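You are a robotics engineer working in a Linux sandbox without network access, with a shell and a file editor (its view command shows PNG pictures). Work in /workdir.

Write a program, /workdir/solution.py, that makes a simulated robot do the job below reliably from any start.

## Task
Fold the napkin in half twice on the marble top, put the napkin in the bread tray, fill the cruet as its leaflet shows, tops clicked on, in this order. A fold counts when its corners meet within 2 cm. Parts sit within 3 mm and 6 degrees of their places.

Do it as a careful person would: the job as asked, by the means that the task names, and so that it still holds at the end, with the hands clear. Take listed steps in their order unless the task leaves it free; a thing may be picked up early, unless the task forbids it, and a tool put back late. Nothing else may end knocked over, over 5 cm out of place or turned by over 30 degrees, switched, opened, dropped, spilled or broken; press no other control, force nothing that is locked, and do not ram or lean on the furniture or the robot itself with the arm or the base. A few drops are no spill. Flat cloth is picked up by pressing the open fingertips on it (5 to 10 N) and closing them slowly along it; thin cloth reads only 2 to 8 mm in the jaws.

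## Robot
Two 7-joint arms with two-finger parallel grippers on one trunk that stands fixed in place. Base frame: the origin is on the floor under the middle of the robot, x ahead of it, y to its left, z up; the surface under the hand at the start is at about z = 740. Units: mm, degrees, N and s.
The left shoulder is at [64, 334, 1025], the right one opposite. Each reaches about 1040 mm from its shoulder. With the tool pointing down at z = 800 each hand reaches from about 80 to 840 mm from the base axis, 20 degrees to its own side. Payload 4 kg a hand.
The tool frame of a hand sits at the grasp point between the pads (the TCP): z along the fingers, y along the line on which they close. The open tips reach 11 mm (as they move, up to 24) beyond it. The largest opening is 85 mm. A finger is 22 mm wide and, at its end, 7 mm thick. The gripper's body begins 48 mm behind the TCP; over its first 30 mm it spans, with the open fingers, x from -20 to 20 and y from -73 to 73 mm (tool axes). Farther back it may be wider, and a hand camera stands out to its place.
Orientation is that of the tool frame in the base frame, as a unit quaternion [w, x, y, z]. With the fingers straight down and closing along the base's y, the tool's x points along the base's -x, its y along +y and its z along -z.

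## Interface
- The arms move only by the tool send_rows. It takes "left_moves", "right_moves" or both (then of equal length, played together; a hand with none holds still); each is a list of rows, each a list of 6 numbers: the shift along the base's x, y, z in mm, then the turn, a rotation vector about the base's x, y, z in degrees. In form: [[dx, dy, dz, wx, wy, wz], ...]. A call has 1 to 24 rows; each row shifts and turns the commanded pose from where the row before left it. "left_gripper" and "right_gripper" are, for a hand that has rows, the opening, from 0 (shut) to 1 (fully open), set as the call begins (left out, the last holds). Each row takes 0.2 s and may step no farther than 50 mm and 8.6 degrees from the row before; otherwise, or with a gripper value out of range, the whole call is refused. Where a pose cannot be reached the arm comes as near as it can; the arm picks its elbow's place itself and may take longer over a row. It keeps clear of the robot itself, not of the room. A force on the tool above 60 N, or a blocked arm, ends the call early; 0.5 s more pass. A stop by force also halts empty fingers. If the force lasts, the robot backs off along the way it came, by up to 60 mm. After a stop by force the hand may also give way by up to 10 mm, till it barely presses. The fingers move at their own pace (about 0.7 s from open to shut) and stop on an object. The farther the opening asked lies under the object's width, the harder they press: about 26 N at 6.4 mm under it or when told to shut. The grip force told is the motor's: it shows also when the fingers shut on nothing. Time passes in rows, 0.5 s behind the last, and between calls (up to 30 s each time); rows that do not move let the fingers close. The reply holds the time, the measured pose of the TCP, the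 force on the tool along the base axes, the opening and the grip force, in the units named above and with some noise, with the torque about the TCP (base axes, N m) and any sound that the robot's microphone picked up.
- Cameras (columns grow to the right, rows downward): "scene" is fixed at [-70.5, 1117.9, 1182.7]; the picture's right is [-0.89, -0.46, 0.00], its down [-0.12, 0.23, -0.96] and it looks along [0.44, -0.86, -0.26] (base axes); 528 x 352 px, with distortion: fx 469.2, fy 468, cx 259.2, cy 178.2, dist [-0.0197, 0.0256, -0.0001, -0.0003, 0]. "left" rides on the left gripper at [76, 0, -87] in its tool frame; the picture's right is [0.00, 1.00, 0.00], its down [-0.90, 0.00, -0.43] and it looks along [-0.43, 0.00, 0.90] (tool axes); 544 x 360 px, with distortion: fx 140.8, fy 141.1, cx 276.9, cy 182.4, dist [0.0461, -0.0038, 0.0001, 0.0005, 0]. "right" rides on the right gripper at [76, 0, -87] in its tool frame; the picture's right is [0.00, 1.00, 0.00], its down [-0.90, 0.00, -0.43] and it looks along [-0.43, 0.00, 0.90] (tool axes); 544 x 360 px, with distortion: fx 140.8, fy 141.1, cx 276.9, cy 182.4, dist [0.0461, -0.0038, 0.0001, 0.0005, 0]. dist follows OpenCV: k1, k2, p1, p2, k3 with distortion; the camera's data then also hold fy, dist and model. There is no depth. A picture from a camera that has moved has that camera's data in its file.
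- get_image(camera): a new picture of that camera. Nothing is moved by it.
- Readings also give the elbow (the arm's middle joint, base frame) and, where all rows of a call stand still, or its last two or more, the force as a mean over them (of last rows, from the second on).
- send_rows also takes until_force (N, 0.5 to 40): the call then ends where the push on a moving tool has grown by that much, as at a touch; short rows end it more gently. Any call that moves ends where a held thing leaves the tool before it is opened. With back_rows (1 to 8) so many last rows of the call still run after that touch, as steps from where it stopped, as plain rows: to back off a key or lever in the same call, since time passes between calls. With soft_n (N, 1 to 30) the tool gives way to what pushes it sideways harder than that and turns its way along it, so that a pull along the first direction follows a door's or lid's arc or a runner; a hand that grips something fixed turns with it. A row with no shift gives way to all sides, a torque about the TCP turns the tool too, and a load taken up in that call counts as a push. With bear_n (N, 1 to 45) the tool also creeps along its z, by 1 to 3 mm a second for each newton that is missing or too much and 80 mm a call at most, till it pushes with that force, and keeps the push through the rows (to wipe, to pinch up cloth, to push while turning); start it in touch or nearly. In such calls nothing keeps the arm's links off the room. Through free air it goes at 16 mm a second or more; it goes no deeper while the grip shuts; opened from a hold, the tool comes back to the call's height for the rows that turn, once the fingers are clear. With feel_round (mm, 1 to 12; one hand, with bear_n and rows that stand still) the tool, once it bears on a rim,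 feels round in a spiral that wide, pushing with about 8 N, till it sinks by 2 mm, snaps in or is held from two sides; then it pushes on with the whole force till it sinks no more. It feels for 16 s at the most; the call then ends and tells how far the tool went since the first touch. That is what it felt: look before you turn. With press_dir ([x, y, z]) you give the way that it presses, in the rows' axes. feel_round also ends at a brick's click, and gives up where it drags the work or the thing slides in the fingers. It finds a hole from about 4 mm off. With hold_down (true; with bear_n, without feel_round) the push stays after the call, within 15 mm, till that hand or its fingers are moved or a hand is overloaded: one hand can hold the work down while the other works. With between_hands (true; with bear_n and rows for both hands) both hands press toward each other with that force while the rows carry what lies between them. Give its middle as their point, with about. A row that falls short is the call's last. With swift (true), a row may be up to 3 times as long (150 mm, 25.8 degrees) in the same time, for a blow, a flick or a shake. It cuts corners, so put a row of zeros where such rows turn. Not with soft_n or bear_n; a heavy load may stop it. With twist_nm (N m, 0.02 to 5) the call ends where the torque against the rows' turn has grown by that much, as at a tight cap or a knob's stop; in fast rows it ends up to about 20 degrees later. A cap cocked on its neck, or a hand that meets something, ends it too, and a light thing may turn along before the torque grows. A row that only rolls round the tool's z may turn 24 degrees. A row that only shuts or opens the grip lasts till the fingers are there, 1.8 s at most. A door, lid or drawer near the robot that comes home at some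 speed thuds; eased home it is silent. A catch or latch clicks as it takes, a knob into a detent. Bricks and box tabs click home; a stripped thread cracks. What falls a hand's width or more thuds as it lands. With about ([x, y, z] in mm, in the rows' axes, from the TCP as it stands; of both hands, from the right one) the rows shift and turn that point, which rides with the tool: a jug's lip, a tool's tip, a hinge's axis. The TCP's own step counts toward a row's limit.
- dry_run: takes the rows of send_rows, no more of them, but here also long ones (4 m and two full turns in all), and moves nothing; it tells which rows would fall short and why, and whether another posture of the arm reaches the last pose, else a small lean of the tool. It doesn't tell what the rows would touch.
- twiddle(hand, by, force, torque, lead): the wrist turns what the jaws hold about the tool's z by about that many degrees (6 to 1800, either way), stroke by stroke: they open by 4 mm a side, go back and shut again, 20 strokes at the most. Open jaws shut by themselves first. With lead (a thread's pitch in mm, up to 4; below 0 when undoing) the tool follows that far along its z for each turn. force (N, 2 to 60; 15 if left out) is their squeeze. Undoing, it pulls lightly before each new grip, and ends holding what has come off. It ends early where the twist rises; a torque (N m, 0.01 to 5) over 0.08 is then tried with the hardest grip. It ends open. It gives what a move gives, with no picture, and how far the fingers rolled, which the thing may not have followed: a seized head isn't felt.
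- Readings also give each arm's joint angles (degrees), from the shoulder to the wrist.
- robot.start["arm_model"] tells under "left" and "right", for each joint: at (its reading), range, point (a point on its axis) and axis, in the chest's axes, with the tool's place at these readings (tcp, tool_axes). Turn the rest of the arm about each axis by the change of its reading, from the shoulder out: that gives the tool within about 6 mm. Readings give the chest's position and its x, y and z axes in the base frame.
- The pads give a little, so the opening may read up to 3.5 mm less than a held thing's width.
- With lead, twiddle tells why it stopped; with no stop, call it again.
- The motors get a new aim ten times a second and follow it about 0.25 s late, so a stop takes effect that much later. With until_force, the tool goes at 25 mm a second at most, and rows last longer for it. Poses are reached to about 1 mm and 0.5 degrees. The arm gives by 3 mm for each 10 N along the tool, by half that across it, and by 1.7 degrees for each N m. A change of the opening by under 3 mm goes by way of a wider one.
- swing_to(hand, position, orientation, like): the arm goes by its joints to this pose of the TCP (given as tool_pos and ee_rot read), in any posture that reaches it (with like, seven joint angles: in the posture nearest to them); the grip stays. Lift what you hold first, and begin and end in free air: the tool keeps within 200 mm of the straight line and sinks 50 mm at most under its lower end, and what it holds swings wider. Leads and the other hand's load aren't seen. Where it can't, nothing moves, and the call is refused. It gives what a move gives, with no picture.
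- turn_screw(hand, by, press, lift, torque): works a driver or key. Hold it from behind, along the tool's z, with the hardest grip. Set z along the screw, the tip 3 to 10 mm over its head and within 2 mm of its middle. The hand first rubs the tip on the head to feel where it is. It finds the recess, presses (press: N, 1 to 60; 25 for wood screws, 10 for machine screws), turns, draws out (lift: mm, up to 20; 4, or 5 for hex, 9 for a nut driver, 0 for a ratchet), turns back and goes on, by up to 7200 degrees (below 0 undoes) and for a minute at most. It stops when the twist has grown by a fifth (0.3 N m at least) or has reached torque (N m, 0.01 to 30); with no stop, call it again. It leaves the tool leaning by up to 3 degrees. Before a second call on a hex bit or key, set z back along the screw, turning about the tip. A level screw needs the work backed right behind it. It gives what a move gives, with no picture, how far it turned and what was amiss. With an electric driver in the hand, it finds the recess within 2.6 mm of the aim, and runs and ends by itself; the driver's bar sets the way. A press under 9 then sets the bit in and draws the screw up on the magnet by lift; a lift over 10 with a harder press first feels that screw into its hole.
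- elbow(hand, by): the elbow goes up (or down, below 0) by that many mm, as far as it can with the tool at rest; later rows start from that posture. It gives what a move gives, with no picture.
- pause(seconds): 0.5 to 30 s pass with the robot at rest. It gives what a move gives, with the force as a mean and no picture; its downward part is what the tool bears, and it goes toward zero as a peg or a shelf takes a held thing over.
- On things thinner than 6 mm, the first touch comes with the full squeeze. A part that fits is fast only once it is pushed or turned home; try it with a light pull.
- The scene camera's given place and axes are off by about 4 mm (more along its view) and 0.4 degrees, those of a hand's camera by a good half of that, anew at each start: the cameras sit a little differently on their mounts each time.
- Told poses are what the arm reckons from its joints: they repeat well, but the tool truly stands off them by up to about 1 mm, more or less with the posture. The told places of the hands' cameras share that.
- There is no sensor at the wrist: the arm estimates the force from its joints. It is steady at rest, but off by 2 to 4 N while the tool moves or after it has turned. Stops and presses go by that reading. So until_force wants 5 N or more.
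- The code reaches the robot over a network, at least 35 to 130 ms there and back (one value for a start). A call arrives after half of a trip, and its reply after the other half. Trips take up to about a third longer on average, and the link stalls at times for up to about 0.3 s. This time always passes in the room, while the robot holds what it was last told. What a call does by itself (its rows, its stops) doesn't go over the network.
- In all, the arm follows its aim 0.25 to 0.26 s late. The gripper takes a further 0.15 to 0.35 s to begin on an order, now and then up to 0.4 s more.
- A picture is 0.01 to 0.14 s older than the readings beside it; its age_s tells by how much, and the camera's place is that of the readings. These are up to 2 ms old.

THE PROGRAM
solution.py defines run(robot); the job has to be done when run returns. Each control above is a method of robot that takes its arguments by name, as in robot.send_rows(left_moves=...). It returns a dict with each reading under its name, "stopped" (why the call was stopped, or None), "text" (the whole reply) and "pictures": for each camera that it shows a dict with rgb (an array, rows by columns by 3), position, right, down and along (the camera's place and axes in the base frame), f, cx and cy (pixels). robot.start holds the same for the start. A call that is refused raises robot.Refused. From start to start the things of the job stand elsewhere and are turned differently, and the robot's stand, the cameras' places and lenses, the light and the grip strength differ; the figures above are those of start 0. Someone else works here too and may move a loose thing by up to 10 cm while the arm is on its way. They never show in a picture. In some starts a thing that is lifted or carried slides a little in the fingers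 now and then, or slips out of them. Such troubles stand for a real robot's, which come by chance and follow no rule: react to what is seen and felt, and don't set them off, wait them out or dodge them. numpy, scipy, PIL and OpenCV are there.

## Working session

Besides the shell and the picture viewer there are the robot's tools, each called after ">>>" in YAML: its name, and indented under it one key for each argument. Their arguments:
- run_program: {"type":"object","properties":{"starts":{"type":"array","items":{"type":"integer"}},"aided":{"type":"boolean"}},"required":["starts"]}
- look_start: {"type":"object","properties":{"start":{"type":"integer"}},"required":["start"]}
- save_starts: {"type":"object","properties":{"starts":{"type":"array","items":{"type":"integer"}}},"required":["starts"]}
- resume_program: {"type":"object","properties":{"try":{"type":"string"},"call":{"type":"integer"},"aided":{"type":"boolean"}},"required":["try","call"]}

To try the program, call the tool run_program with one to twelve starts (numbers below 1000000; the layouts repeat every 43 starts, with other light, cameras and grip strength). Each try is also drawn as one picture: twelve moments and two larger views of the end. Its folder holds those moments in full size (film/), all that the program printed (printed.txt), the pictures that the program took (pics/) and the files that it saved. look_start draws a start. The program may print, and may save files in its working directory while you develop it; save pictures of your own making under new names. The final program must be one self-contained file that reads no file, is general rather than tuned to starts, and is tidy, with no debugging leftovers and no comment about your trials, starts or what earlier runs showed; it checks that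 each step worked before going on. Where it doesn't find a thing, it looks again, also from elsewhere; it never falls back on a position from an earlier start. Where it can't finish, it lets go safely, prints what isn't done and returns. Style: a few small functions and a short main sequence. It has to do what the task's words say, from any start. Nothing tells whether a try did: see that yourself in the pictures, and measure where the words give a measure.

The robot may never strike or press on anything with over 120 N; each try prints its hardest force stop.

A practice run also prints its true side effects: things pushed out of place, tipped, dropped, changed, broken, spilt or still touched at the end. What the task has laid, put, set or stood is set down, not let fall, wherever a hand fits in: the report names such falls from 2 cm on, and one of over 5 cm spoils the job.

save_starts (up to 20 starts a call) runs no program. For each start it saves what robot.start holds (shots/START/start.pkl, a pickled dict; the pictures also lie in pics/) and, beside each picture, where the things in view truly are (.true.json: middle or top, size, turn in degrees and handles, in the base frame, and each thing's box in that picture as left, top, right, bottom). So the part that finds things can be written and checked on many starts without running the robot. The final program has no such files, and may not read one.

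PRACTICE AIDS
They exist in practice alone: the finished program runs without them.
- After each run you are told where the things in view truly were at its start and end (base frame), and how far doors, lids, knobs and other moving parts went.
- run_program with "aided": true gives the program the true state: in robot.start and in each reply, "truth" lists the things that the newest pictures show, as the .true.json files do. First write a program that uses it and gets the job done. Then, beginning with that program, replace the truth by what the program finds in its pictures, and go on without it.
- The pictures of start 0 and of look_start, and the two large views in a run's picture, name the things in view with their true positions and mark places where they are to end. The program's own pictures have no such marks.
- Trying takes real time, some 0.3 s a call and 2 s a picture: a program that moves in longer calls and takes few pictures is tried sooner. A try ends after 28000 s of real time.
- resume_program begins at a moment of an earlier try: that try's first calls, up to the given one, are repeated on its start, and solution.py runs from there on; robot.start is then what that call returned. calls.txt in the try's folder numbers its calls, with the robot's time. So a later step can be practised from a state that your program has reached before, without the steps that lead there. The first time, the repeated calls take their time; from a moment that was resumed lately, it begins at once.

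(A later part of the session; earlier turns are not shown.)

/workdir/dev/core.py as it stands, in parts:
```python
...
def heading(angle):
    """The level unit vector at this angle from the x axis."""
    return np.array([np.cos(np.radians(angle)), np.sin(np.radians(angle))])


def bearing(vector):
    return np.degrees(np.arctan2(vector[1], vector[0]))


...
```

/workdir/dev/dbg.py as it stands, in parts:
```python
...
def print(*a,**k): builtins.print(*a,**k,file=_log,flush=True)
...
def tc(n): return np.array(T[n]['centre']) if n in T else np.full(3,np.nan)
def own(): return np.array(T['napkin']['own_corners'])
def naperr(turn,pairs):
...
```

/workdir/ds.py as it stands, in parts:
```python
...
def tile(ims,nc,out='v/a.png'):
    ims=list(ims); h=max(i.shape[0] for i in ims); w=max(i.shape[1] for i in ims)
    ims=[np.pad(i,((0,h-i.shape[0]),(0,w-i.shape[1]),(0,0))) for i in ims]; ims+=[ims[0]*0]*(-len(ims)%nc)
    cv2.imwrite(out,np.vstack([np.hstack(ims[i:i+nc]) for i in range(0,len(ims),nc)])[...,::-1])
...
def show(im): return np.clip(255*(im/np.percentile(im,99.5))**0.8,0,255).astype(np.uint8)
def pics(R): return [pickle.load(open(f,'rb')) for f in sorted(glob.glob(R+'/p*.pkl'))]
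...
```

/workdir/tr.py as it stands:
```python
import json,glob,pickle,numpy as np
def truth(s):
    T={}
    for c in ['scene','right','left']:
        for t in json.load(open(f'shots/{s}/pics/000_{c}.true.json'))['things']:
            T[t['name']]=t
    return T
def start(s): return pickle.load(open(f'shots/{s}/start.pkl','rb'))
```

>>> run_program:
  starts: [7,8,10,19]
  aided: true

```text
start 7: the program ran to its end; ended at 60 s after 32 calls; force stops 0; side effects: none; picture: runs/026_start7/film.png
truly, at the start (base frame, mm): napkin middle [508.0, -53.0, 741.0], its own corners [[350.0, 79.0, 741.0], [369.0, -204.0, 741.0], [667.0, -191.0, 741.0], [645.0, 104.0, 741.0]], 99% lying open; marble top top [593.0, -115.0, 740.0], turned -90.0 degrees; tray top [506.0, 230.0, 745.0], turned -119.0 degrees; cruet stand middle [559.0, -343.0, 751.0], turned -94.0 degrees; oil bottle middle [457.0, -517.0, 791.0], turned 46.0 degrees; salt shaker middle [420.0, -353.0, 775.0], turned -30.0 degrees; chilli pot middle [323.0, -352.0, 767.0], turned -125.0 degrees; cheese pot middle [593.0, -490.0, 767.0], turned -147.0 degrees; bottle cap middle [352.0, -414.0, 748.0], turned 175.0 degrees; shaker top middle [315.0, -238.0, 749.0], turned 22.0 degrees; chilli pot lid middle [363.0, -487.0, 747.0], turned -3.0 degrees; cheese pot lid middle [413.0, -426.0, 747.0], turned -86.0 degrees; bread tray middle [506.0, 230.0, 757.0], turned -119.0 degrees; cruet leaflet middle [807.0, -314.0, 873.0], turned -91.0 degrees
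truly, at the end (base frame, mm): napkin middle [508.0, -53.0, 741.0], its own corners [[350.0, 79.0, 741.0], [369.0, -204.0, 741.0], [667.0, -191.0, 741.0], [645.0, 104.0, 741.0]], 99% lying open; marble top top [593.0, -115.0, 740.0], turned -90.0 degrees; tray top [506.0, 230.0, 745.0], turned -119.0 degrees; cruet stand middle [559.0, -343.0, 751.0], turned -94.0 degrees; oil bottle middle [457.0, -517.0, 791.0], turned 46.0 degrees; salt shaker middle [426.0, -284.0, 775.0], turned -28.0 degrees; chilli pot middle [323.0, -352.0, 767.0], turned -125.0 degrees; cheese pot middle [593.0, -490.0, 767.0], turned -147.0 degrees; bottle cap middle [352.0, -414.0, 748.0], turned 175.0 degrees; shaker top middle [315.0, -238.0, 749.0], turned 22.0 degrees; chilli pot lid middle [363.0, -487.0, 747.0], turned -3.0 degrees; cheese pot lid middle [413.0, -426.0, 747.0], turned -86.0 degrees; label middle [538.0, 448.0, 816.0], turned -90.0 degrees; bread tray middle [506.0, 230.0, 757.0], turned -119.0 degrees; label feeder middle [591.0, 448.0, 777.0], turned -90.0 degrees; mailer right inner wall middle [406.0, 524.0, 741.0], turned to 0.0 degrees (shut 90.0, open 0.0)
truly, parts that move: mailer right inner wall turns from 90 (shut) to 0 (open) degrees: 0 at the start, 0 to 0 on the way, 0 at the end

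start 8: the program ran to its end; ended at 63 s after 31 calls; force stops 0; side effects: none; picture: runs/026_start8/film.png
truly, at the start (base frame, mm): napkin middle [675.0, -24.0, 741.0], its own corners [[504.0, 90.0, 741.0], [553.0, -189.0, 741.0], [847.0, -146.0, 741.0], [795.0, 147.0, 741.0]], 100% lying open; marble top top [743.0, -65.0, 740.0], turned -90.0 degrees; tray top [561.0, 279.0, 745.0], turned -83.0 degrees; cruet stand middle [740.0, -348.0, 751.0], turned -96.0 degrees; oil bottle middle [629.0, -300.0, 791.0], turned -177.0 degrees; salt shaker middle [535.0, -279.0, 775.0], turned 16.0 degrees; chilli pot middle [458.0, -504.0, 767.0], turned 64.0 degrees; cheese pot middle [593.0, -365.0, 767.0], turned 114.0 degrees; bottle cap middle [528.0, -446.0, 748.0], turned 57.0 degrees; shaker top middle [485.0, -373.0, 749.0], turned -124.0 degrees; chilli pot lid middle [438.0, -292.0, 747.0], turned 13.0 degrees; cheese pot lid middle [757.0, -214.0, 747.0], turned 158.0 degrees; bread tray middle [561.0, 279.0, 757.0], turned -83.0 degrees
truly, at the end (base frame, mm): napkin middle [675.0, -24.0, 741.0], its own corners [[504.0, 90.0, 741.0], [553.0, -189.0, 741.0], [847.0, -146.0, 741.0], [795.0, 147.0, 741.0]], 100% lying open; marble top top [743.0, -65.0, 740.0], turned -90.0 degrees; tray top [561.0, 279.0, 745.0], turned -83.0 degrees; cruet stand middle [740.0, -348.0, 751.0], turned -96.0 degrees; oil bottle middle [629.0, -300.0, 791.0], turned -177.0 degrees; salt shaker middle [535.0, -279.0, 775.0], turned 16.0 degrees; chilli pot middle [458.0, -504.0, 767.0], turned 64.0 degrees; cheese pot middle [593.0, -365.0, 767.0], turned 114.0 degrees; bottle cap middle [528.0, -446.0, 748.0], turned 57.0 degrees; shaker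 top middle [485.0, -373.0, 749.0], turned -124.0 degrees; chilli pot lid middle [438.0, -292.0, 747.0], turned 13.0 degrees; cheese pot lid middle [757.0, -214.0, 747.0], turned 158.0 degrees; bread tray middle [561.0, 279.0, 757.0], turned -83.0 degrees; label middle [688.0, 498.0, 816.0], turned -90.0 degrees; mailer right inner wall middle [555.0, 574.0, 741.0], turned to 0.0 degrees (shut 90.0, open 0.0); mailer right wall top middle [555.0, 607.0, 741.0], turned to 0.0 degrees (shut 90.0, open 0.0)
truly, parts that move: mailer right inner wall turns from 90 (shut) to 0 (open) degrees: 0 at the start, 0 to 0 on the way, 0 at the end; mailer right wall top turns from 90 (shut) to 0 (open) degrees: 0 at the start, 0 to 0 on the way, 0 at the end

start 10: the program ran to its end; ended at 99 s after 50 calls; force stops 0; side effects: none; picture: runs/026_start10/film.png
truly, at the start (base frame, mm): napkin middle [515.0, -89.0, 741.0], its own corners [[355.0, 40.0, 741.0], [377.0, -241.0, 741.0], [675.0, -227.0, 741.0], [651.0, 70.0, 741.0]], 99% lying open; marble top top [593.0, -115.0, 740.0], turned -90.0 degrees; tray top [483.0, 247.0, 745.0], turned -98.0 degrees; cruet stand middle [599.0, -355.0, 751.0], turned 164.0 degrees; oil bottle middle [558.0, -490.0, 791.0], turned 64.0 degrees; salt shaker middle [442.0, -397.0, 775.0], turned -146.0 degrees; chilli pot middle [412.0, -271.0, 767.0], turned 20.0 degrees; cheese pot middle [365.0, -356.0, 767.0], turned -97.0 degrees; bottle cap middle [329.0, -271.0, 748.0], turned 165.0 degrees; shaker top middle [364.0, -470.0, 749.0], turned -58.0 degrees; chilli pot lid middle [296.0, -545.0, 747.0], turned 134.0 degrees; cheese pot lid middle [462.0, -534.0, 747.0], turned 67.0 degrees; bread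 tray middle [483.0, 247.0, 757.0], turned -98.0 degrees
truly, at the end (base frame, mm): napkin middle [515.0, -89.0, 741.0], its own corners [[355.0, 40.0, 741.0], [377.0, -241.0, 741.0], [675.0, -227.0, 741.0], [651.0, 70.0, 741.0]], 99% lying open; marble top top [593.0, -115.0, 740.0], turned -90.0 degrees; tray top [483.0, 247.0, 745.0], turned -98.0 degrees; cruet stand middle [599.0, -355.0, 751.0], turned 164.0 degrees; oil bottle middle [558.0, -490.0, 791.0], turned 64.0 degrees; salt shaker middle [442.0, -397.0, 775.0], turned -146.0 degrees; chilli pot middle [412.0, -271.0, 767.0], turned 20.0 degrees; cheese pot middle [365.0, -356.0, 767.0], turned -97.0 degrees; bottle cap middle [329.0, -271.0, 748.0], turned 165.0 degrees; shaker top middle [364.0, -470.0, 749.0], turned -58.0 degrees; chilli pot lid middle [296.0, -545.0, 747.0], turned 134.0 degrees; cheese pot lid middle [463.0, -532.0, 747.0], turned 67.0 degrees; label middle [538.0, 448.0, 816.0], turned -90.0 degrees; bread tray middle [483.0, 247.0, 757.0], turned -98.0 degrees; label feeder middle [591.0, 448.0, 777.0], turned -90.0 degrees; mailer right inner wall middle [405.0, 524.0, 741.0], turned to 0.0 degrees (shut 90.0, open 0.0)
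truly, parts that move: mailer right inner wall turns from 90 (shut) to 0 (open) degrees: 0 at the start, 0 to 0 on the way, 0 at the end

start 19: the program ran to its end; ended at 89 s after 46 calls; force stops 0; side effects: none; picture: runs/026_start19/film.png
truly, at the start (base frame, mm): napkin middle [685.0, -31.0, 741.0], its own corners [[532.0, 107.0, 741.0], [543.0, -179.0, 741.0], [837.0, -174.0, 749.0], [825.0, 123.0, 741.0]], 99% lying open; marble top top [743.0, -15.0, 740.0], turned -90.0 degrees; tray top [593.0, 285.0, 745.0], turned -82.0 degrees; cruet stand middle [698.0, -315.0, 751.0], turned -179.0 degrees; oil bottle middle [514.0, -180.0, 791.0], turned -134.0 degrees; salt shaker middle [529.0, -431.0, 775.0], turned 159.0 degrees; chilli pot middle [654.0, -465.0, 767.0], turned -50.0 degrees; cheese pot middle [455.0, -426.0, 767.0], turned 34.0 degrees; bottle cap middle [801.0, -179.0, 748.0], turned -2.0 degrees; shaker top middle [473.0, -279.0, 749.0], turned -24.0 degrees; chilli pot lid middle [546.0, -283.0, 747.0], turned -88.0 degrees; cheese pot lid middle [541.0, -346.0, 747.0], turned 169.0 degrees; bread tray middle [593.0, 285.0, 757.0], turned -82.0 degrees
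truly, at the end (base frame, mm): napkin middle [685.0, -31.0, 741.0], its own corners [[532.0, 107.0, 741.0], [543.0, -179.0, 741.0], [837.0, -174.0, 749.0], [825.0, 123.0, 741.0]], 99% lying open; marble top top [743.0, -15.0, 740.0], turned -90.0 degrees; tray top [593.0, 285.0, 745.0], turned -82.0 degrees; cruet stand middle [698.0, -315.0, 751.0], turned -179.0 degrees; oil bottle middle [514.0, -180.0, 791.0], turned -134.0 degrees; salt shaker middle [529.0, -431.0, 775.0], turned 159.0 degrees; chilli pot middle [654.0, -465.0, 767.0], turned -50.0 degrees; cheese pot middle [455.0, -428.0, 767.0], turned 34.0 degrees; bottle cap middle [801.0, -179.0, 748.0], turned -2.0 degrees; shaker top middle [473.0, -279.0, 749.0], turned -24.0 degrees; chilli pot lid middle [546.0, -283.0, 747.0], turned -88.0 degrees; cheese pot lid middle [541.0, -346.0, 747.0], turned 169.0 degrees; bread tray middle [593.0, 285.0, 757.0], turned -82.0 degrees; label middle [688.0, 548.0, 816.0], turned -90.0 degrees; mailer right inner wall middle [555.0, 624.0, 741.0], turned to 0.0 degrees (shut 90.0, open 0.0); label feeder middle [741.0, 548.0, 777.0], turned -90.0 degrees
truly, parts that move: mailer right inner wall turns from 90 (shut) to 0 (open) degrees: 0 at the start, 0 to 0 on the way, 0 at the end
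```

```bash
cd /workdir; for s in 7 8 10 19; do echo == $s; grep -v -e '^left' -e '^right' -e chest -e truth runs/026_start$s/log.txt | cut -c1-260; done; tail -8 runs/026_start8/trace.txt | cut -c1-250;  tail -14 runs/026_start7/trace.txt | cut -c1-250
```

```text
== 7
front 247.5 wall -599.5
 37 p06 cal [-0.49, 3.81, 3.29, -0.15, -0.28, 0.34] nan 0
 48 p12 survey ['0.7', '0.7', '0.0', '2.1', '1.1', '2.0', '0.5', '2.1'] stand 0.7
 48 p12 plan salt shaker (0, -143, -149) room 21 26
foot [ 420. -353.  740.]
     pin salt shaker 0.29 (array([-0.4,  0.7]), array([-0.4,  0.7]))
     pin salt shaker 0.10 None
 59 p14 pick None 56.3 true [ 46.2 -50.2 102.5] 0
clock: 59.6
== 8
front 392.5 wall -549.5
 38 p06 cal [-3.4, 0.58, 0.4, -0.02, -0.47, -0.12] nan 0
 50 p12 survey ['1.1', '3.0', '1.5', '2.0', '0.5', '2.7', '1.1', '2.1'] stand 0.7
 50 p12 plan chilli pot (-28, -122, -262) room 9 6
foot [ 458.5 -501.   740. ]
     pin chilli pot 0.52 (array([-0.9, -2.1]), array([-0.4,  0.9]))
 63 p13 pick None 56.5 true [ 69.5  -1.1 147.9] 0
clock: 63.0
stopped in row 2 (right hand): the force on the tool changed by as much as was asked; the commanded pose now lies on the row's line, as far along as the tool got
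== 10
front 237.5 wall -599.5
 38 p06 cal [4.22, 1.45, 1.12, -0.02, -0.78, -0.1] nan 0
 51 p12 survey ['0.0', '0.7', '1.1', '2.1', '2.5', '1.5', '0.5', '0.5'] stand 1.6
 51 p12 plan cheese pot lid (0, -91, -152) room 7 43
foot [ 462.5 -531.5  740. ]
     pin cheese pot lid 0.69 (array([ 0.2, -2.7]), array([ 0.7, -0.2]))
     pin cheese pot lid 0.73 (array([-0.5,  1.5]), array([0.1, 1.3]))
 74 p14 pick [-0.7 -0.  23.6] 40.9 true [-1.4  0.2 23.3] 0
clock: 74.1
 89 p14 lower True 9 [ 0.5  0.4 -0.4] [-2.0, -0.1, 2.0] true [-1.6 -0.  23.2] 0
 93 p14 LEFT cheese pot lid [463.0, -532.0, 747.0] [740.0, 754.0] 0
 93 p14 plan chilli pot lid (-22, -92, -139) room 4 21
foot [ 296.  -543.5  740. ]
     pin chilli pot lid 0.67 (array([-1.7, -1.3]), array([-1.7,  0.2]))
 98 p15 pick None 57.1 true [ 58.2  -1.  153.3] 0
clock: 98.6
stopped in row 2 (right hand): the force on the tool changed by as much as was asked; the commanded pose now lies on the row's line, as far along as the tool got
== 19
front 390.0 wall -497.0
 38 p06 cal [2.34, -0.43, -3.03, -0.1, -0.17, 0.2] nan 0
 50 p12 survey ['1.6', '1.5', '1.4', '1.8', '1.1', '1.6', '1.6', '1.8'] stand 2.0
 50 p12 plan cheese pot (-22, -153, -120) room 8 16
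foot [ 454.5 -427.5  740. ]
     pin cheese pot 0.44 (array([-0.4,  1.4]), array([-0.9, -0.1]))
     pin cheese pot 0.42 (array([0.8, 0.1]), array([-0.1, -0.1]))
 71 p14 pick [12.4  0.  42.5] 39.6 true [12.6  0.1 43. ] 0
clock: 71.6
 85 p14 lower True 9 [ 0.9 -0.4  0.1] [1.2, -1.2, 0.2] true [12.  -0.1 42.7] 0
 89 p14 LEFT cheese pot [455.0, -428.0, 767.0] [740.0, 794.0] 0
45.5 send_ r 4 {} [ 732.6 -429.8  900.5] [-180.    0.] F [ 1.3 -4.9  2.4] E [ 426 -360 1230] J [ -3  60  17  34 -14  86  13] g 85.2 
47.2 send_ r 5 {} [ 732.4 -259.5  900.7] [-180.    0.] F [ 2.1 -5.3  3.3] E [ 419 -268 1235] J [ 10  59  17  35 -14  85   0] g 85.2 
49.5 send_ r 4 {} [ 593.2 -259.5  900.7] [-180.    0.] F [-0.4 -4.5  2.9] E [ 312 -251 1351] J [ 18  38  19  80 -12  63   2] g 85.2 
50.9 send_ r 4 {} [ 452.6 -260.   900.5] [-180.    0.] F [-0.4 -4.   2.7] E [ 210 -267 1413] J [ 24  22  19 108  -9  49   0] g 85.2 
57.4 send_ r 1 {'right_gripper': 0.6588235294117647} [ 452.8 -259.7  935.2] [-180.    0.] F [-0.1 -4.1  3.4] E [ 192 -273 1419] J [ 25  19  19 105  -7  56  -2] g 56.5 
60.7 send_ r 10 {'right_gripper': 0.6588235294117647} [ 494.2 -443.3  935.6] [-122.  -28.] F [-1.8 -3.7  1.4] E [ 301 -292 1368] J [10 35 15 86 16 74 54] g 56.5 
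62.0 send_ r 3 {} [ 465.  -492.2  903.8] [-122.  -28.] F [5.4 5.6 7.3] E [ 303 -308 1367] J [ 6 35 16 94 19 65 56] g 56.0 
63.0 send_ r 15 {'until_force': 12} [ 465.  -492.8  902.9] [-121.6  -29.3] F [ 1.2  1.8 -1.4] E [ 303 -307 1367] J [ 6 35 16 94 19 65 55] g 56.5 stopped in row 2 (right hand): the force on the tool changed by as much as was asked; the commanded pose 
32.6 send_ r 2 {} [ 555.4 -341.3  890.1] [-270.    0.] F [1.  0.2 1.8] E [ 308 -215 1344] J [ 26  39  46  91 -31  63 -61] g 85.1 
35.8 send_ r 13 {} [ 465.3 -341.3  889.5] [-180.    0.] F [ 2.5 -1.   2.3] E [ 235 -284 1405] J [ 16  25  24 108 -13  49  15] g 85.1 
37.0 send_ r 3 {} [ 556.  -341.7  930.2] [-180.    0.] F [ 1.3 -1.8  0.9] E [ 282 -282 1379] J [ 13  32  24  86 -13  64  13] g 85.1 
38.8 send_ r 1 {'right_gripper': 1.0} [ 555.8 -341.6  935.2] [-180.    0.] F [ 0.4 -0.8  2.3] E [ 279 -282 1381] J [ 13  31  24  86 -13  64  13] g 85.1 
41.0 send_ r 8 {'right_gripper': 1.0} [ 307.4 -478.4  899.6] [-180.    0.] F [ 1.4 -0.8  2.4] E [ 140 -342 1438] J [ -3  10  31 127  -7  43  40] g 85.1 
42.5 send_ r 4 {} [ 447.7 -478.6  898.5] [-180.    0.] F [ 1.3 -0.9  2.8] E [ 246 -337 1402] J [  0  25  28 105 -14  52  35] g 85.1 
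44.1 send_ r 4 {} [ 587.8 -478.4  899.5] [-180.    0.] F [ 1.3 -2.   2.4] E [ 337 -344 1340] J [ -1  40  25  77 -17  65  29] g 85.1 
45.7 send_ r 5 {} [ 586.8 -308.8  899.7] [-180.    0.] F [ 0.8 -0.7  3. ] E [ 312 -256 1352] J [ 17  38  26  82 -17  63  11] g 85.1 
47.1 send_ r 4 {} [ 447.2 -308.9  899.7] [-180.    0.] F [ 1.4 -2.5  3.3] E [ 211 -268 1412] J [ 24  22  28 111 -13  49  11] g 85.1 
48.5 send_ r 4 {} [ 307.3 -308.9  899.5] [-180.    0.] F [ 2.1 -1.3  1.9] E [  98 -313 1443] J [ 31   5  29 133  -3  41   0] g 85.1 
53.8 send_ r 1 {'right_gripper': 0.6588235294117647} [ 307.2 -308.8  934.5] [-180.    0.] F [ 0.8 -1.7  1.9] E [  68 -332 1446] J [ 33   0  28 129   0  50  -4] g 56.3 
55.6 send_ r 6 {'right_gripper': 0.6588235294117647} [ 420.2 -352.4  933.8] [-143.    0.] F [ 1.1 -0.1  2.4] E [ 172 -294 1429] J [ 20  15  29 112  -9  54  51] g 56.3 
56.7 send_ r 2 {} [ 419.6 -351.4  899.2] [-143.    0.] F [2.1 0.2 3.3] E [ 196 -290 1421] J [ 18  19  28 115 -11  47  53] g 56.3 
59.6 send_ r 12 {'until_force': 12} [ 419.6 -351.2  843. ] [-143.    0.] F [-1.2 -1.5  0.3] E [ 240 -286 1403] J [ 15  25  24 120 -16  37  57] g 56.3 
```

```bash
cd /workdir; cat > tf.py <<'E'
from tr import *; from ds import *
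from matplotlib.path import Path
E
cat > tf.py <<'E'
from tr import *; from ds import *
def sq(c,yaw,side):
    t=np.linspace(-1,1,41); P=np.vstack([np.c_[t,t*0+1],np.c_[t,t*0-1],np.c_[t*0+1,t],np.c_[t*0-1,t]])*side/2
    return c[:2]+P@np.array([heading(yaw),heading(yaw+90)])
ims=[]
for s in range(43):
    T=truth(s)
    try: c=np.array(T['napkin']['own_corners'])[:,:2]
    except KeyError: print(s,'no napkin'); continue
    ah=(c[3]-c[0]+c[2]-c[1]); turn=bearing(ah); M=np.array([heading(turn),heading(turn+90)]); mid=c.mean(0)
    im=np.full((330,400,3),255,np.uint8); f=lambda P:np.int32(np.c_[200-(np.array(P)[...,1]-mid[1])*.42,165-(np.array(P)[...,0]-mid[0])*.42])
    cv2.fillPoly(im,[f(c)],(120,140,255))
    out=''
    if 'bread tray' in T:
        tr=sq(np.array(T['bread tray']['centre']),T['tray']['yaw'] if 'tray' in T else T['bread tray']['yaw'],198); L=(tr-mid)@M.T
        for p in f(tr): cv2.circle(im,tuple(map(int,p)),1,(200,120,0),-1)
        g=lambda a,b:(L[(L[:,0]>a)&(L[:,0]<b),1].min()-148) if ((L[:,0]>a)&(L[:,0]<b)).any() else 999
        out+='tray gap near %4d far %4d pinch %4d'%(g(-150,0),g(0,150),g(50,100))
    R=[]
    if 'cruet stand' in T:
        st=sq(np.array(T['cruet stand']['centre']),T['cruet stand']['yaw'],132); R.append(('stand',st))
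    for n in NAMES:
        if n in T: R.append((n,np.array(T[n]['centre'])[:2]+heading(np.arange(0,360,20)).T*(12 if 'cap' in n else 20)))
    gs=[]
    for n,P in R:
        for p in f(P): cv2.circle(im,tuple(map(int,p)),1,(0,0,0) if n in NAMES[4:] else (200,0,0),-1)
        L=(P-mid)@M.T; m=(L[:,0]>-10)&(L[:,0]<160)
        if m.any(): gs.append((int(-L[m,1].max()-148),n))
    cv2.putText(im,str(s),(5,20),0,.7,(0,0,0),2)
    ims.append(im[40:300,20:390] if 0 else im)
    print(s,'turn %5.1f'%turn,mid.astype(int),'front',int(T['marble top']['top'][0]-350) if 'top' in T['marble top'] else '',out,'right',sorted(gs)[:2], 'z',np.array(T['napkin']['own_corners'])[:,2].astype(int))
tile([cv2.resize(i,None,fx=.62,fy=.62,interpolation=cv2.INTER_AREA) for i in ims],7)
E
python3 tf.py
```

```text
0 turn  -2.8 [555 -17] front 343 tray gap near   21 far   31 pinch   40 right [(30, 'cheese pot lid'), (115, 'stand')] z [741 754 741 741]
1 turn   3.0 [699  28] front 393 tray gap near    4 far    9 pinch   36 right [(59, 'shaker top'), (119, 'cheese pot')] z [741 741 741 741]
2 turn   9.1 [651 -69] front 393 tray gap near  999 far   14 pinch   16 right [(86, 'stand'), (293, 'chilli pot')] z [741 741 741 741]
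3 turn  11.7 [500 -22] front 243 tray gap near  999 far   34 pinch   66 right [(194, 'stand')] z [741 741 741 741]
4 turn   5.6 [570  43] front 293 tray gap near   39 far   44 pinch   49 right [(39, 'stand'), (246, 'cheese pot lid')] z [741 741 741 741]
5 turn   1.9 [499 -19] front 243 tray gap near   12 far  110 pinch  999 right [(67, 'bottle cap'), (115, 'stand')] z [741 741 741 741]
6 turn   8.5 [524  21] front 243 tray gap near   24 far   28 pinch   38 right [(43, 'oil bottle'), (207, 'stand')] z [741 741 741 741]
7 turn   3.7 [507 -53] front 243 tray gap near   29 far   -2 pinch    6 right [(72, 'stand'), (273, 'cheese pot')] z [741 741 741 741]
8 turn   9.7 [674 -24] front 393 tray gap near   68 far   66 pinch  999 right [(32, 'cheese pot lid'), (108, 'stand')] z [741 741 741 741]
9 turn   2.5 [631 -32] front 343  right [(55, 'chilli pot'), (176, 'stand')] z [741 741 741 741]
10 turn   4.2 [514 -89] front 243 tray gap near   87 far   72 pinch   72 right [(38, 'stand'), (234, 'oil bottle')] z [741 741 741 741]
11 turn   8.8 [591  29] front 293 tray gap near   50 far   -3 pinch   14 right [(45, 'chilli pot'), (132, 'oil bottle')] z [741 741 741 745]
12 turn   5.6 [584  27] front 293 tray gap near   13 far   12 pinch  999 right [(68, 'stand'), (261, 'cheese pot')] z [741 741 741 741]
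13 turn  16.4 [523  16] front 293 tray gap near   60 far   57 pinch   57 right [(104, 'cheese pot lid'), (181, 'stand')] z [741 741 741 741]
14 turn   4.2 [664  10] front 392 tray gap near   49 far   43 pinch   45 right [(31, 'stand'), (223, 'chilli pot lid')] z [741 741 741 741]
15 turn  11.7 [690   1] front 392  right [(50, 'stand')] z [741 740 741 741]
16 turn   4.8 [540  38] front 293 tray gap near   78 far   -3 pinch   12 right [(41, 'stand'), (270, 'bottle cap')] z [741 741 741 741]
17 turn   6.1 [546  -9] front 243 tray gap near   -2 far   61 pinch  179 right [(90, 'stand'), (290, 'bottle cap')] z [741 741 741 741]
18 turn   1.7 [507 -15] front 243 tray gap near    4 far   -4 pinch   70 right [(33, 'chilli pot'), (36, 'oil bottle')] z [741 741 741 741]
19 turn   2.0 [684 -30] front 393 tray gap near   64 far   80 pinch  999 right [(-7, 'bottle cap'), (70, 'stand')] z [741 741 749 741]
20 turn  -3.8 [634  28] front 393 tray gap near   45 far  999 pinch  999 right [(149, 'stand'), (198, 'chilli pot lid')] z [741 741 741 741]
21 turn   6.0 [441  41] front 193 tray gap near  999 far   19 pinch   19 right [(66, 'bottle cap'), (72, 'chilli pot')] z [741 741 741 741]
22 turn   3.4 [647  28] front 393 tray gap near   61 far   61 pinch  999 right [(25, 'cheese pot lid'), (99, 'stand')] z [741 741 741 741]
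23 turn   8.9 [592  20] front 393  right [(52, 'cheese pot'), (70, 'bottle cap')] z [741 741 741 741]
24 turn   4.4 [541  45] front 243 tray gap near   -6 far   22 pinch   34 right [(43, 'shaker top'), (170, 'stand')] z [741 741 741 741]
25 turn   6.0 [525  33] front 243 tray gap near    3 far    0 pinch  999 right [(53, 'shaker top'), (123, 'stand')] z [741 741 741 741]
26 turn   2.7 [445 -32] front 193 tray gap near   58 far   48 pinch   48 right [(12, 'oil bottle'), (104, 'stand')] z [741 741 741 741]
27 turn   4.1 [564  10] front 293 tray gap near  110 far   63 pinch   79 right [(30, 'stand'), (212, 'chilli pot lid')] z [741 741 741 741]
28 turn   6.0 [589 -23] front 293 tray gap near   40 far   48 pinch  999 right [(101, 'chilli pot lid'), (162, 'stand')] z [741 741 741 741]
29 turn  -3.9 [588  28] front 293  right [(39, 'shaker top'), (106, 'stand')] z [741 741 741 741]
30 turn   0.0 [584  26] front 293 tray gap near   76 far   65 pinch   65 right [(68, 'bottle cap'), (179, 'stand')] z [741 741 741 741]
31 turn   4.8 [627  -1] front 343 tray gap near   10 far  999 pinch  999 right [(49, 'stand'), (259, 'chilli pot')] z [741 741 741 741]
32 turn   7.4 [533   4] front 243 tray gap near   40 far   22 pinch   22 right [(100, 'bottle cap'), (154, 'stand')] z [741 741 741 741]
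33 turn   7.4 [541  27] front 243 tray gap near   69 far   76 pinch  999 right [(87, 'stand')] z [741 741 741 741]
34 turn  -2.7 [614 -20] front 343 tray gap near    9 far  118 pinch  999 right [(34, 'chilli pot lid'), (108, 'stand')] z [741 741 741 741]
35 turn   6.9 [623  31] front 393 tray gap near  999 far   66 pinch   76 right [(87, 'stand'), (97, 'oil bottle')] z [741 741 741 741]
36 turn   5.4 [627  26] front 343 tray gap near   14 far   78 pinch  147 right [(75, 'stand'), (269, 'salt shaker')] z [741 741 741 741]
37 turn   4.2 [685  19] front 393  right [(44, 'salt shaker'), (111, 'stand')] z [741 741 741 741]
38 turn   5.0 [621 -29] front 343 tray gap near   87 far   87 pinch   88 right [(39, 'salt shaker'), (111, 'stand')] z [741 741 741 741]
39 turn   9.6 [550 -16] front 293 tray gap near  999 far   -1 pinch   10 right [(53, 'stand'), (262, 'chilli pot')] z [741 741 741 741]
40 turn   0.2 [688  35] front 393 tray gap near    4 far   14 pinch  999 right [(42, 'cheese pot'), (120, 'stand')] z [741 741 741 741]
41 turn   3.4 [486 -79] front 243  right [(30, 'bottle cap'), (33, 'oil bottle')] z [741 741 741 741]
42 turn   4.8 [533   5] front 293 tray gap near   53 far   40 pinch   40 right [(29, 'chilli pot lid'), (111, 'stand')] z [741 741 741 741]
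```

View /workdir/v/a.png

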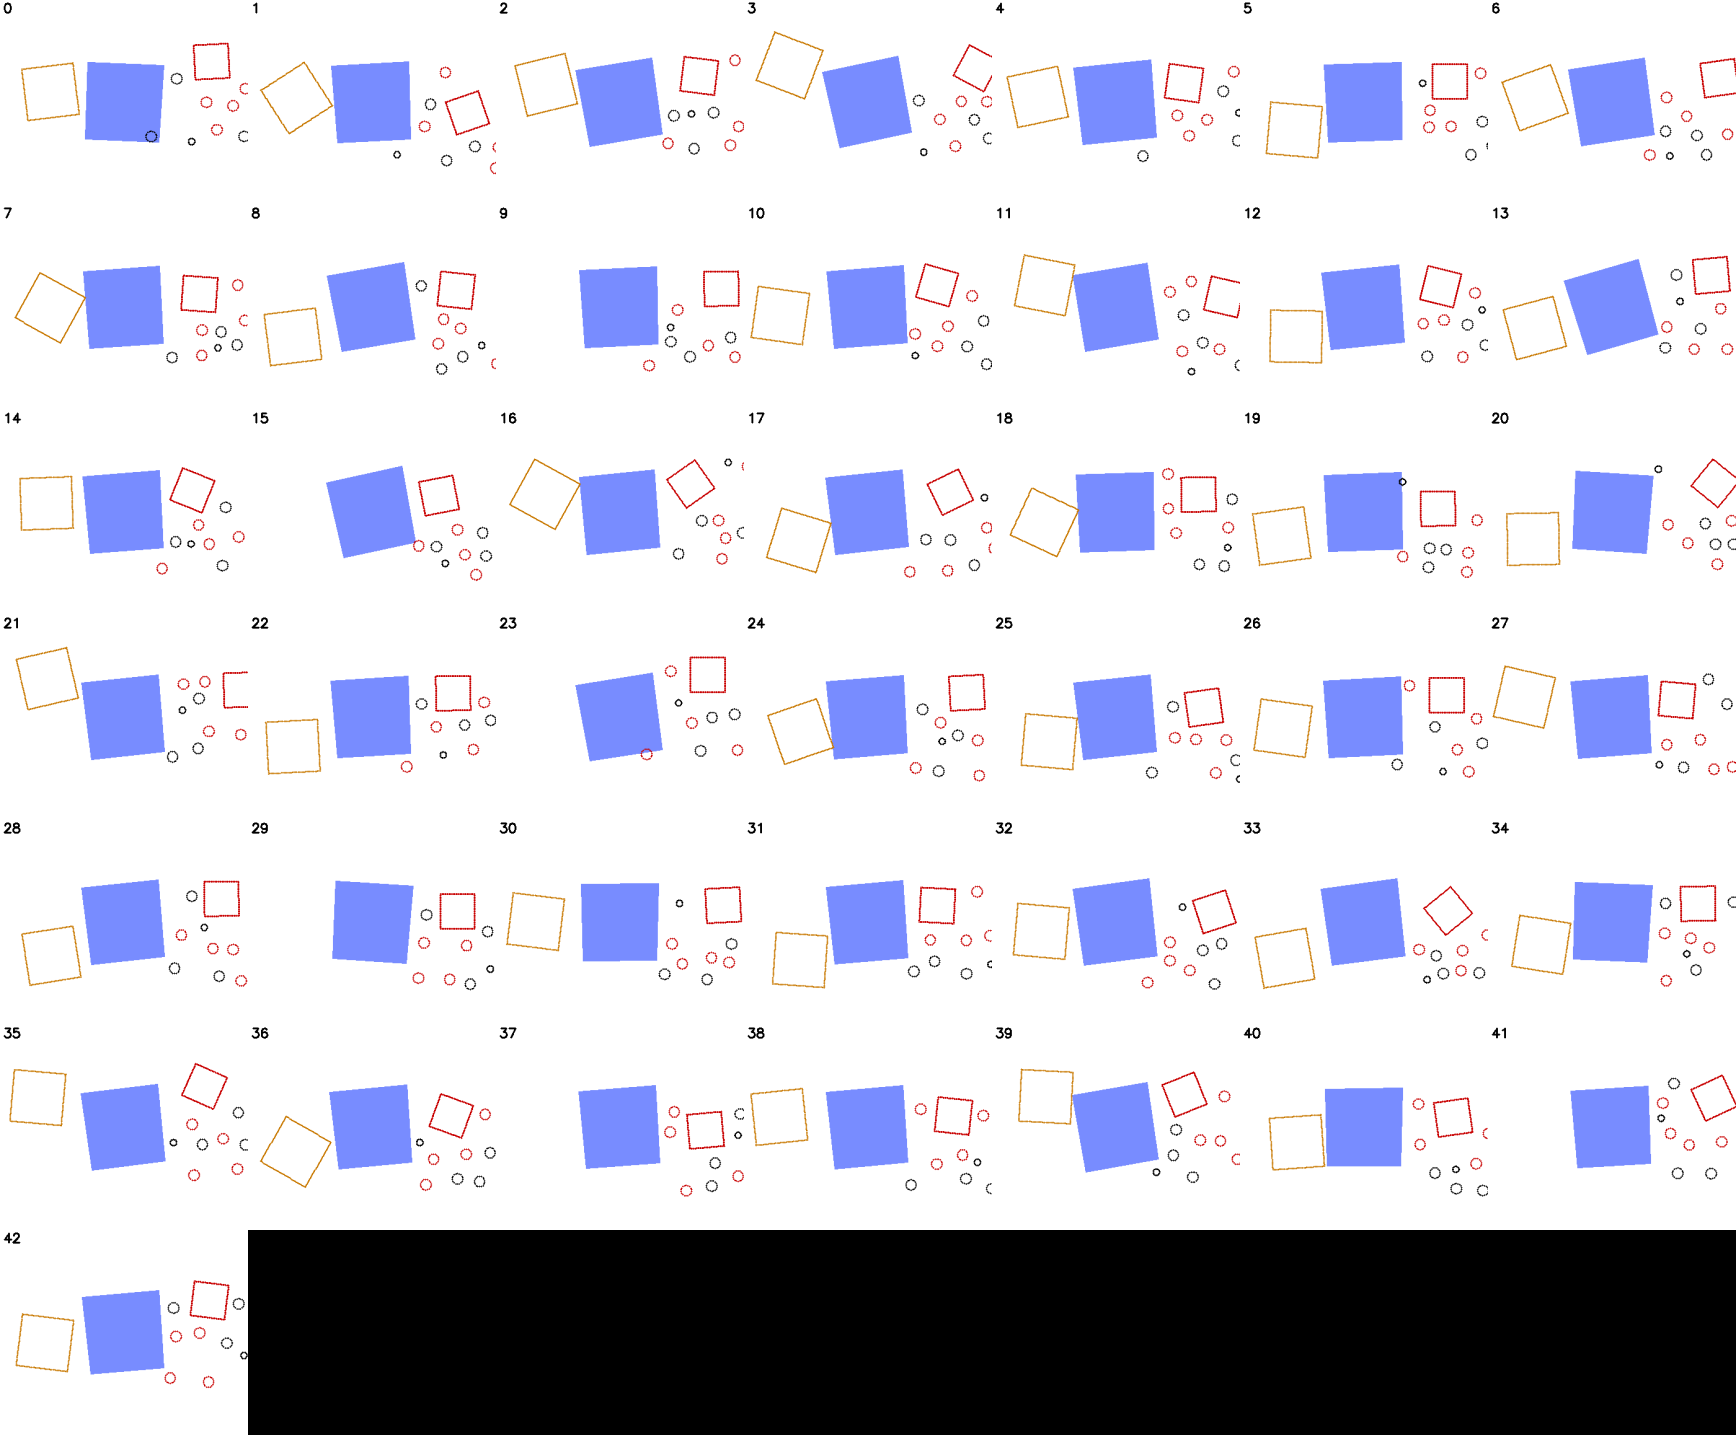

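```bash
cd /workdir; for s in 11 5 12 25 7; do echo == $s; grep -E 'overview|pinch|FOLD|TRAY|#STOP|#TXT' runs/025_start$s/log.txt | cut -c1-170 | head -12; done; for s in 9 15 11; do echo == $s;  awk '/plan bottle cap/{f=1} f' runs/025_start$s/log.txt | cut -c1-170 | grep -v -e survey | head -48; done
```

```text
== 11
 62 p13 overview right sides [299.7 280.  295.5 286.4] turn 9.1
 68 p14 overview left sides [300.5 279.2 295.5 288.9] turn 9.2
 90 p16 pinch True [2.1, 2.1]
105 p18 FOLD pull 0 [[-86, 41, -4], [-123, 62, 4]] max 137 758.0 0.58
109 p19 overview left sides [179.2 300.5 151.3 288.7] turn 1.9
127 p20 pinch True [1.5]
147 p22 FOLD pull 0 [[-102, 104, 2], [-1, 38, 1], [8, 282, 4]] max 282 779.0 0.32
152 p24 overview left sides [ 98.7 243.8 108.3 259.9] turn 0.1
  #STOP 163.4 in row 3 (left hand): the force on the tool passed its limit at 60 N (the readings are from after the stop); the commanded [450.8, -300.3, 1000.0]
178 p28 pinch True [6.8]
193 p28 TRAY [-153.    0.] [[-112, -93, 1], [-34, -4, 1], [-233, 0, 14]] max 233 779.0 0.28 off [-189.  -26.]
196 p30 overview left sides [132.7 191.7 106.3 248. ] turn -13.0
== 5
 61 p13 overview right sides [294.2 280.  294.6 291.5] turn 2.2
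 66 p14 overview left sides [295.3 280.  294.3 292.3] turn 1.7
 84 p16 pinch True [2.1, 2.1]
 97 p18 FOLD pull 0 [[1, -2, 0], [-1, 5, 1]] max 5 753.0 0.51
101 p19 overview left sides [145.3 295.  143.2 294. ] turn 3.3
108 p20 pinch False [42.3]
115 p21 pinch False [42.3]
122 p22 pinch False [42.3]
129 p23 pinch False [42.1]
Not done: the napkin can't be pinched
== 12
 56 p13 overview right sides [292.9 277.  293.2 291.3] turn 5.6
 62 p14 overview left sides [293.8 277.6 294.1 291.7] turn 5.6
 85 p16 pinch True [2.0, 2.0]
100 p18 FOLD pull 0 [[2, -2, 1], [-2, 1, 4]] max 4 752.0 0.51
104 p19 overview left sides [145.1 291.7 143.6 292.3] turn 6.9
111 p20 pinch False [41.6]
120 p21 pinch False [41.6]
127 p22 pinch False [41.6]
135 p23 pinch False [42.0]
Not done: the napkin can't be pinched
== 25
 55 p13 overview right sides [294.4 279.5 295.3 292.6] turn 6.1
 61 p14 overview left sides [295.4 278.8 295.3 293.2] turn 5.9
 87 p16 pinch True [2.4, 2.0]
101 p18 FOLD pull 0 [[3, -2, 0], [-1, 1, 7]] max 7 754.0 0.51
105 p19 overview left sides [145.3 292.2 144.6 295.1] turn 6.0
113 p20 pinch False [42.9]
121 p21 pinch False [43.1]
128 p22 pinch False [42.9]
135 p23 pinch False [42.9]
Not done: the napkin can't be pinched
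== 7
 61 p13 overview right sides [292.7 276.9 292.2 288.9] turn 3.4
 66 p14 overview left sides [296.6 281.3 295.9 293.2] turn 3.8
 86 p16 pinch True [2.0, 2.0]
 99 p18 FOLD pull 0 [[2, -3, 0], [-3, 0, 3]] max 4 751.0 0.52
104 p19 overview left sides [146.3 290.4 142.9 290.9] turn 2.4
120 p20 pinch True [3.5]
140 p22 FOLD pull 0 [[-2, 1, 1], [12, 5, 6], [26, 24, 6]] max 36 758.0 0.29
144 p23 overview left sides [153.9 150.2 170.2 148.2] turn 9.2
173 p26 pinch True [3.3]
187 p26 TRAY [-73.   0.] [[-1, 3, 0], [11, 8, 3], [29, 28, 6]] max 40 773.0 0.26 off [ 2. -5.]
189 p27 overview left sides [135.4 167.2 159.  152.3] turn 50.1
  #STOP 329.2 in row 8 (right hand): the arm was blocked (upper arm on something outside); the commanded pose is now the measured one [519.8, -450.4, 937.0]
== 9
465 p56 plan bottle cap (0, -152, -136) room 80 20
     pin bottle cap 0.54 (array([0.9, 1.2]), array([-2.6,  0.7]))
     pin bottle cap 0.49 (array([ 1.4, -0.8]), array([-1.3, -0.1]))
481 p58 pick [-0.2 -0.  26. ] 24.3 true [ 0.1  0.2 26.2] 0
     pin oil bottle 0.96 (array([-2.7,  1. ]), array([-1.5,  1.8]))
483 p59 sight true [-0.3  0.8 25.5] 0
489 p59 lower True 6 [ 0.5  0.9 11.6] [-1.1, -0.1, -0.5] true [-0.   1.2 26.1] 0
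  #TXT 506.8 the right tool went since the first touch: [0.0, 0.2, -0.1]
506 p59 insert False [ 1.   0.5 11.4] true [-0.2  0.6 25.9] 0
520 p59 lower True 9 [ 0.8 -0.2  0.2] [0.3, -1.0, 0.2] true [ 0.7 -0.3 25.7] 1
524 p59 LEFT bottle cap [551.0, -227.0, 748.0] [740.0, 757.0] 0
524 p59 FIT bottle cap False
535 p65 plan bottle cap (0, -152, -136) room 81 20
     pin bottle cap 0.53 (array([1.7, 0.3]), array([-1.8, -0.2]))
     pin bottle cap 0.50 (array([1.1, 0. ]), array([-0.7, -0.2]))
553 p67 pick [ 0.7  0.  25.8] 23.9 true [ 1.3 -0.5 25.6] 0
     pin oil bottle 0.97 (array([-1.7,  1.5]), array([-1.6,  2.4]))
555 p68 sight true [ 0.7  1.2 25.7] 0
562 p68 lower True 6 [ 0.6 -0.5 11.9] [0.1, -1.7, -0.4] true [ 0.7  1.3 25.2] 0
  #TXT 579.5 the right tool went since the first touch: [0.0, 0.7, -0.2]
579 p68 insert False [ 0.6 -0.1 11.4] true [ 1.1  0.9 25.7] 1
592 p68 lower True 9 [ 0.7 -0.2  0.2] [0.5, -0.6, -0.6] true [ 1.7 -0.2 25.5] 1
597 p68 LEFT bottle cap [549.0, -227.0, 748.0] [740.0, 757.0] 0
597 p68 FIT bottle cap False
607 p74 plan bottle cap (0, -152, -136) room 83 20
     pin bottle cap 0.54 (array([1.3, 0.2]), array([-1.7, -0.3]))
     pin bottle cap 0.51 (array([1. , 0.1]), array([-0.6, -0.2]))
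625 p76 pick [-0.   0.  25.3] 23.9 true [ 0.1 -0.8 25.5] 0
     pin oil bottle 0.96 (array([-1.6,  1.6]), array([-1.5,  1.5]))
627 p77 sight true [-0.6  1.  25. ] 0
634 p77 lower True 6 [ 0.5  0.2 11.6] [-0.6, 1.5, -0.2] true [ 0.2  1.1 25.4] 0
  #TXT 651.2 the right tool went since the first touch: [0.0, 0.6, -0.3]
651 p77 insert False [ 1.   0.1 11.3] true [-0.1  0.7 25.1] 1
664 p77 lower True 9 [0.8 0.7 0.1] [1.0, 1.9, 0.7] true [ 0.   0.2 24.9] 1
669 p77 LEFT bottle cap [548.0, -227.0, 748.0] [740.0, 757.0] 0
669 p77 FIT bottle cap False
679 p83 plan bottle cap (0, -152, -136) room 84 20
     pin bottle cap 0.55 (array([1.1, 0.3]), array([-2.4, -0.2]))
     pin bottle cap 0.52 (array([ 1.4, -0.1]), array([-1.1, -0.3]))
697 p85 pick [ 0.9 -0.  26. ] 23.9 true [ 0.1 -0.1 26. ] 0
     pin oil bottle 0.97 (array([-1.8,  1.5]), array([-1.6,  1.4]))
699 p86 sight true [-0.6  1.  26.2] 0
707 p86 lower True 6 [ 0.1  0.7 11.3] [0.4, -2.2, 0.1] true [-0.2  1.9 25.8] 0
  #TXT 724.4 the right tool went since the first touch: [-0.2, 0.3, -0.3]
724 p86 insert False [ 1.   0.5 10.9] true [-0.   0.4 25.4] 1
737 p86 lower True 9 [ 0.2  0.  -0.2] [0.3, 1.9, 0.3] true [ 1.3 -0.3 25.3] 1
742 p86 LEFT bottle cap [545.0, -228.0, 748.0] [740.0, 757.0] 0
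742 p86 FIT bottle cap False
== 15
510 p65 plan bottle cap (8, -152, -165) room 87 18
     pin bottle cap 0.59 (array([-0.4,  0.1]), array([1.1, 0.6]))
     pin bottle cap 0.59 (array([-0.1, -1.4]), array([ 1. , -0.8]))
528 p67 pick [-2.4 -0.  25.3] 24.0 true [-2.  -0.4 25.1] 0
     pin oil bottle 0.95 (array([ 2.9, -1.4]), array([ 1.3, -0.3]))
531 p68 sight true [-2.8 -0.1 23.4] 0
537 p68 lower True 6 [ 1.   0.6 10.6] [0.9, 0.7, -1.4] true [-2.4  0.2 23.4] 0
  #TXT 554.6 the right tool went since the first touch: [0.5, 0.1, -0.1]
554 p68 insert False [ 1.6  0.8 10. ] true [-2.  -0.4 23.9] 0
568 p68 lower True 9 [ 0.1 -0.2 -0.2] [0.6, -0.2, 0.9] true [-2.9 -0.1 23.5] 1
572 p68 LEFT bottle cap [495.0, -280.0, 748.0] [740.0, 757.0] 0
572 p68 FIT bottle cap False
581 p74 plan bottle cap (8, -152, -165) room 87 18
     pin bottle cap 0.63 (array([-0.8, -0.2]), array([1.2, 0.3]))
     pin bottle cap 0.59 (array([-0.2, -0.6]), array([ 1. , -0.3]))
599 p76 pick [-1.3  0.  26.4] 23.6 true [-1.7  0.6 25.8] 0
     pin oil bottle 0.94 (array([ 3.1, -2. ]), array([ 0.5, -0.9]))
602 p77 sight true [-1.4 -0.6 26.4] 0
608 p77 lower True 6 [ 0.7  0.  11.9] [-0.5, 2.0, 0.0] true [-1.5  0.1 26.7] 0
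  #TXT 625.8 the right tool went since the first touch: [0.7, -0.2, 0.0]
625 p77 insert False [ 1.4 -0.3 11.8] true [-1.2 -0.1 26.7] 0
639 p77 lower True 9 [-0.2 -0.5 -0.3] [-0.4, -0.8, -0.2] true [-1.   0.1 25.6] 0
644 p77 LEFT bottle cap [497.0, -280.0, 748.0] [740.0, 757.0] 0
644 p77 FIT bottle cap False
653 p83 plan bottle cap (8, -148, -165) room 82 18
     pin bottle cap 0.63 (array([-0.8,  0.7]), array([ 0.7, -0.3]))
     pin bottle cap 0.61 (array([ 0.1, -0.5]), array([ 0.8, -0.8]))
671 p85 pick [-1.4  0.  26. ] 23.6 true [-1.8 -0.2 25.5] 0
     pin oil bottle 0.95 (array([ 3.3, -1.9]), array([ 0.7, -0.8]))
673 p86 sight true [-1.9 -0.2 26.6] 0
681 p86 lower True 6 [0.4 0.5 1.3] [-0.7, -0.8, 0.6] true [-2.4 -0.6 25.6] 0
  #TXT 686.6 the right tool went since the first touch: [2.1, -0.7, -0.7]
  #TXT 686.6 heard: snap
686 p86 insert True [2.6 0.1 0.3] true [-1.8  0.3 25.7] 1
689 p86 LEFT bottle cap [783.0, -218.0, 845.0] [836.0, 853.0] 0
689 p86 FIT bottle cap True
== 11
463 p57 plan bottle cap (0, -150, -156) room 128 21
     pin bottle cap 0.66 (array([-1.2, -0.2]), array([-0.7,  0.3]))
     pin bottle cap 0.61 (array([ 1.2, -0.2]), array([0.5, 0.1]))
479 p59 pick [ 1.9 -0.  22.5] 24.3 true [-0.1  0.5 24.3] 0
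     pin oil bottle 0.95 (array([-0.3, -0.5]), array([0.2, 1.1]))
481 p60 sight true [-0.1  0.6 24.3] 0
488 p60 lower True 6 [1.  0.2 2.7] [-1.0, 0.4, 1.0] true [ 0.2  0.7 23.7] 0
  #TXT 505.4 the right tool went since the first touch: [0.1, 0.4, -0.1]
505 p60 insert True [1.2 0.6 2.4] true [-0.1  1.  23.4] 0
  #TXT 507.1 heard: snap
509 p60 LEFT bottle cap [605.0, -348.0, 846.0] [837.0, 854.0] 0
509 p60 FIT bottle cap True
```

```bash
cd /workdir; cat > tg.py <<'E'
import sys
from ds import *
L=pics(sys.argv[1]); ims=[]
for k in map(int,sys.argv[2:]):
    v,T,h,c=L[k-1]; im=show(v['rgb']).copy(); cv2.putText(im,f'{k} {h} {c:.0f}',(5,20),0,.6,(255,0,0),2); ims.append(im)
    print(k,h,c,v['tool'][0],v['gap'],T.get('napkin',{}).get('own_corners'),T.get('bread tray',{}).get('centre'))
tile(ims,3)
E
python3 tg.py runs/025_start11 14 15 16 17 18 19; grep -n 'send\|get' runs/025_start11/calls.txt | awk '$2>84 && $2<110' | tr '\n' ';'
```

```text
14 left 68.4 [589.9 -28.9 980.1] 85.1 [[420.0, 146.0, 741.0], [468.0, -133.0, 741.0], [762.0, -90.0, 741.0], [714.0, 194.0, 745.0]] [675.0, 303.0, 757.0]
15 left 72.8 [443.9  90.7 935.5] 85.1 [[420.0, 146.0, 741.0], [468.0, -133.0, 741.0], [762.0, -90.0, 741.0], [714.0, 194.0, 745.0]] [675.0, 303.0, 757.0]
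16 right 72.8 [471.2 -72.  934.9] 85.1 [[420.0, 146.0, 741.0], [468.0, -133.0, 741.0], [762.0, -90.0, 741.0], [714.0, 194.0, 745.0]] [675.0, 303.0, 757.0]
17 left 92.7 [442.3  96.1 893.9] 2.1 [[416.0, 146.0, 866.0], [453.0, -130.0, 869.0], [688.0, -108.0, 741.0], [683.0, 181.0, 745.0]] [658.0, 294.0, 757.0]
18 right 92.7 [471.8 -77.3 894.5] 2.1 [[416.0, 146.0, 866.0], [454.0, -130.0, 869.0], [688.0, -108.0, 741.0], [683.0, 181.0, 745.0]] [658.0, 294.0, 757.0]
19 left 109.5 [591.2 -29.8 981.9] 84.7 [[592.0, 208.0, 741.0], [554.0, -67.0, 745.0], [685.0, -109.0, 741.0], [683.0, 181.0, 745.0]] [658.0, 294.0, 757.0]
43:43 86.5 s send_rows;44:44 88.3 s send_rows;45:45 89.3 s send_rows;46:46 90.5 s send_rows;47:47 92.7 s send_rows;48:48 92.9 s get_image;49:49 93.0 s get_image;50:50 96.9 s send_rows;51:51 99.4 s send_rows;52:52 100.4 s send_rows;53:53 102.7 s send_rows;54:54 103.9 s send_rows;55:55 105.1 s send_rows;56:56 107.5 s send_rows;57:57 109.5 s send_rows;58:58 109.6 s get_image;
```

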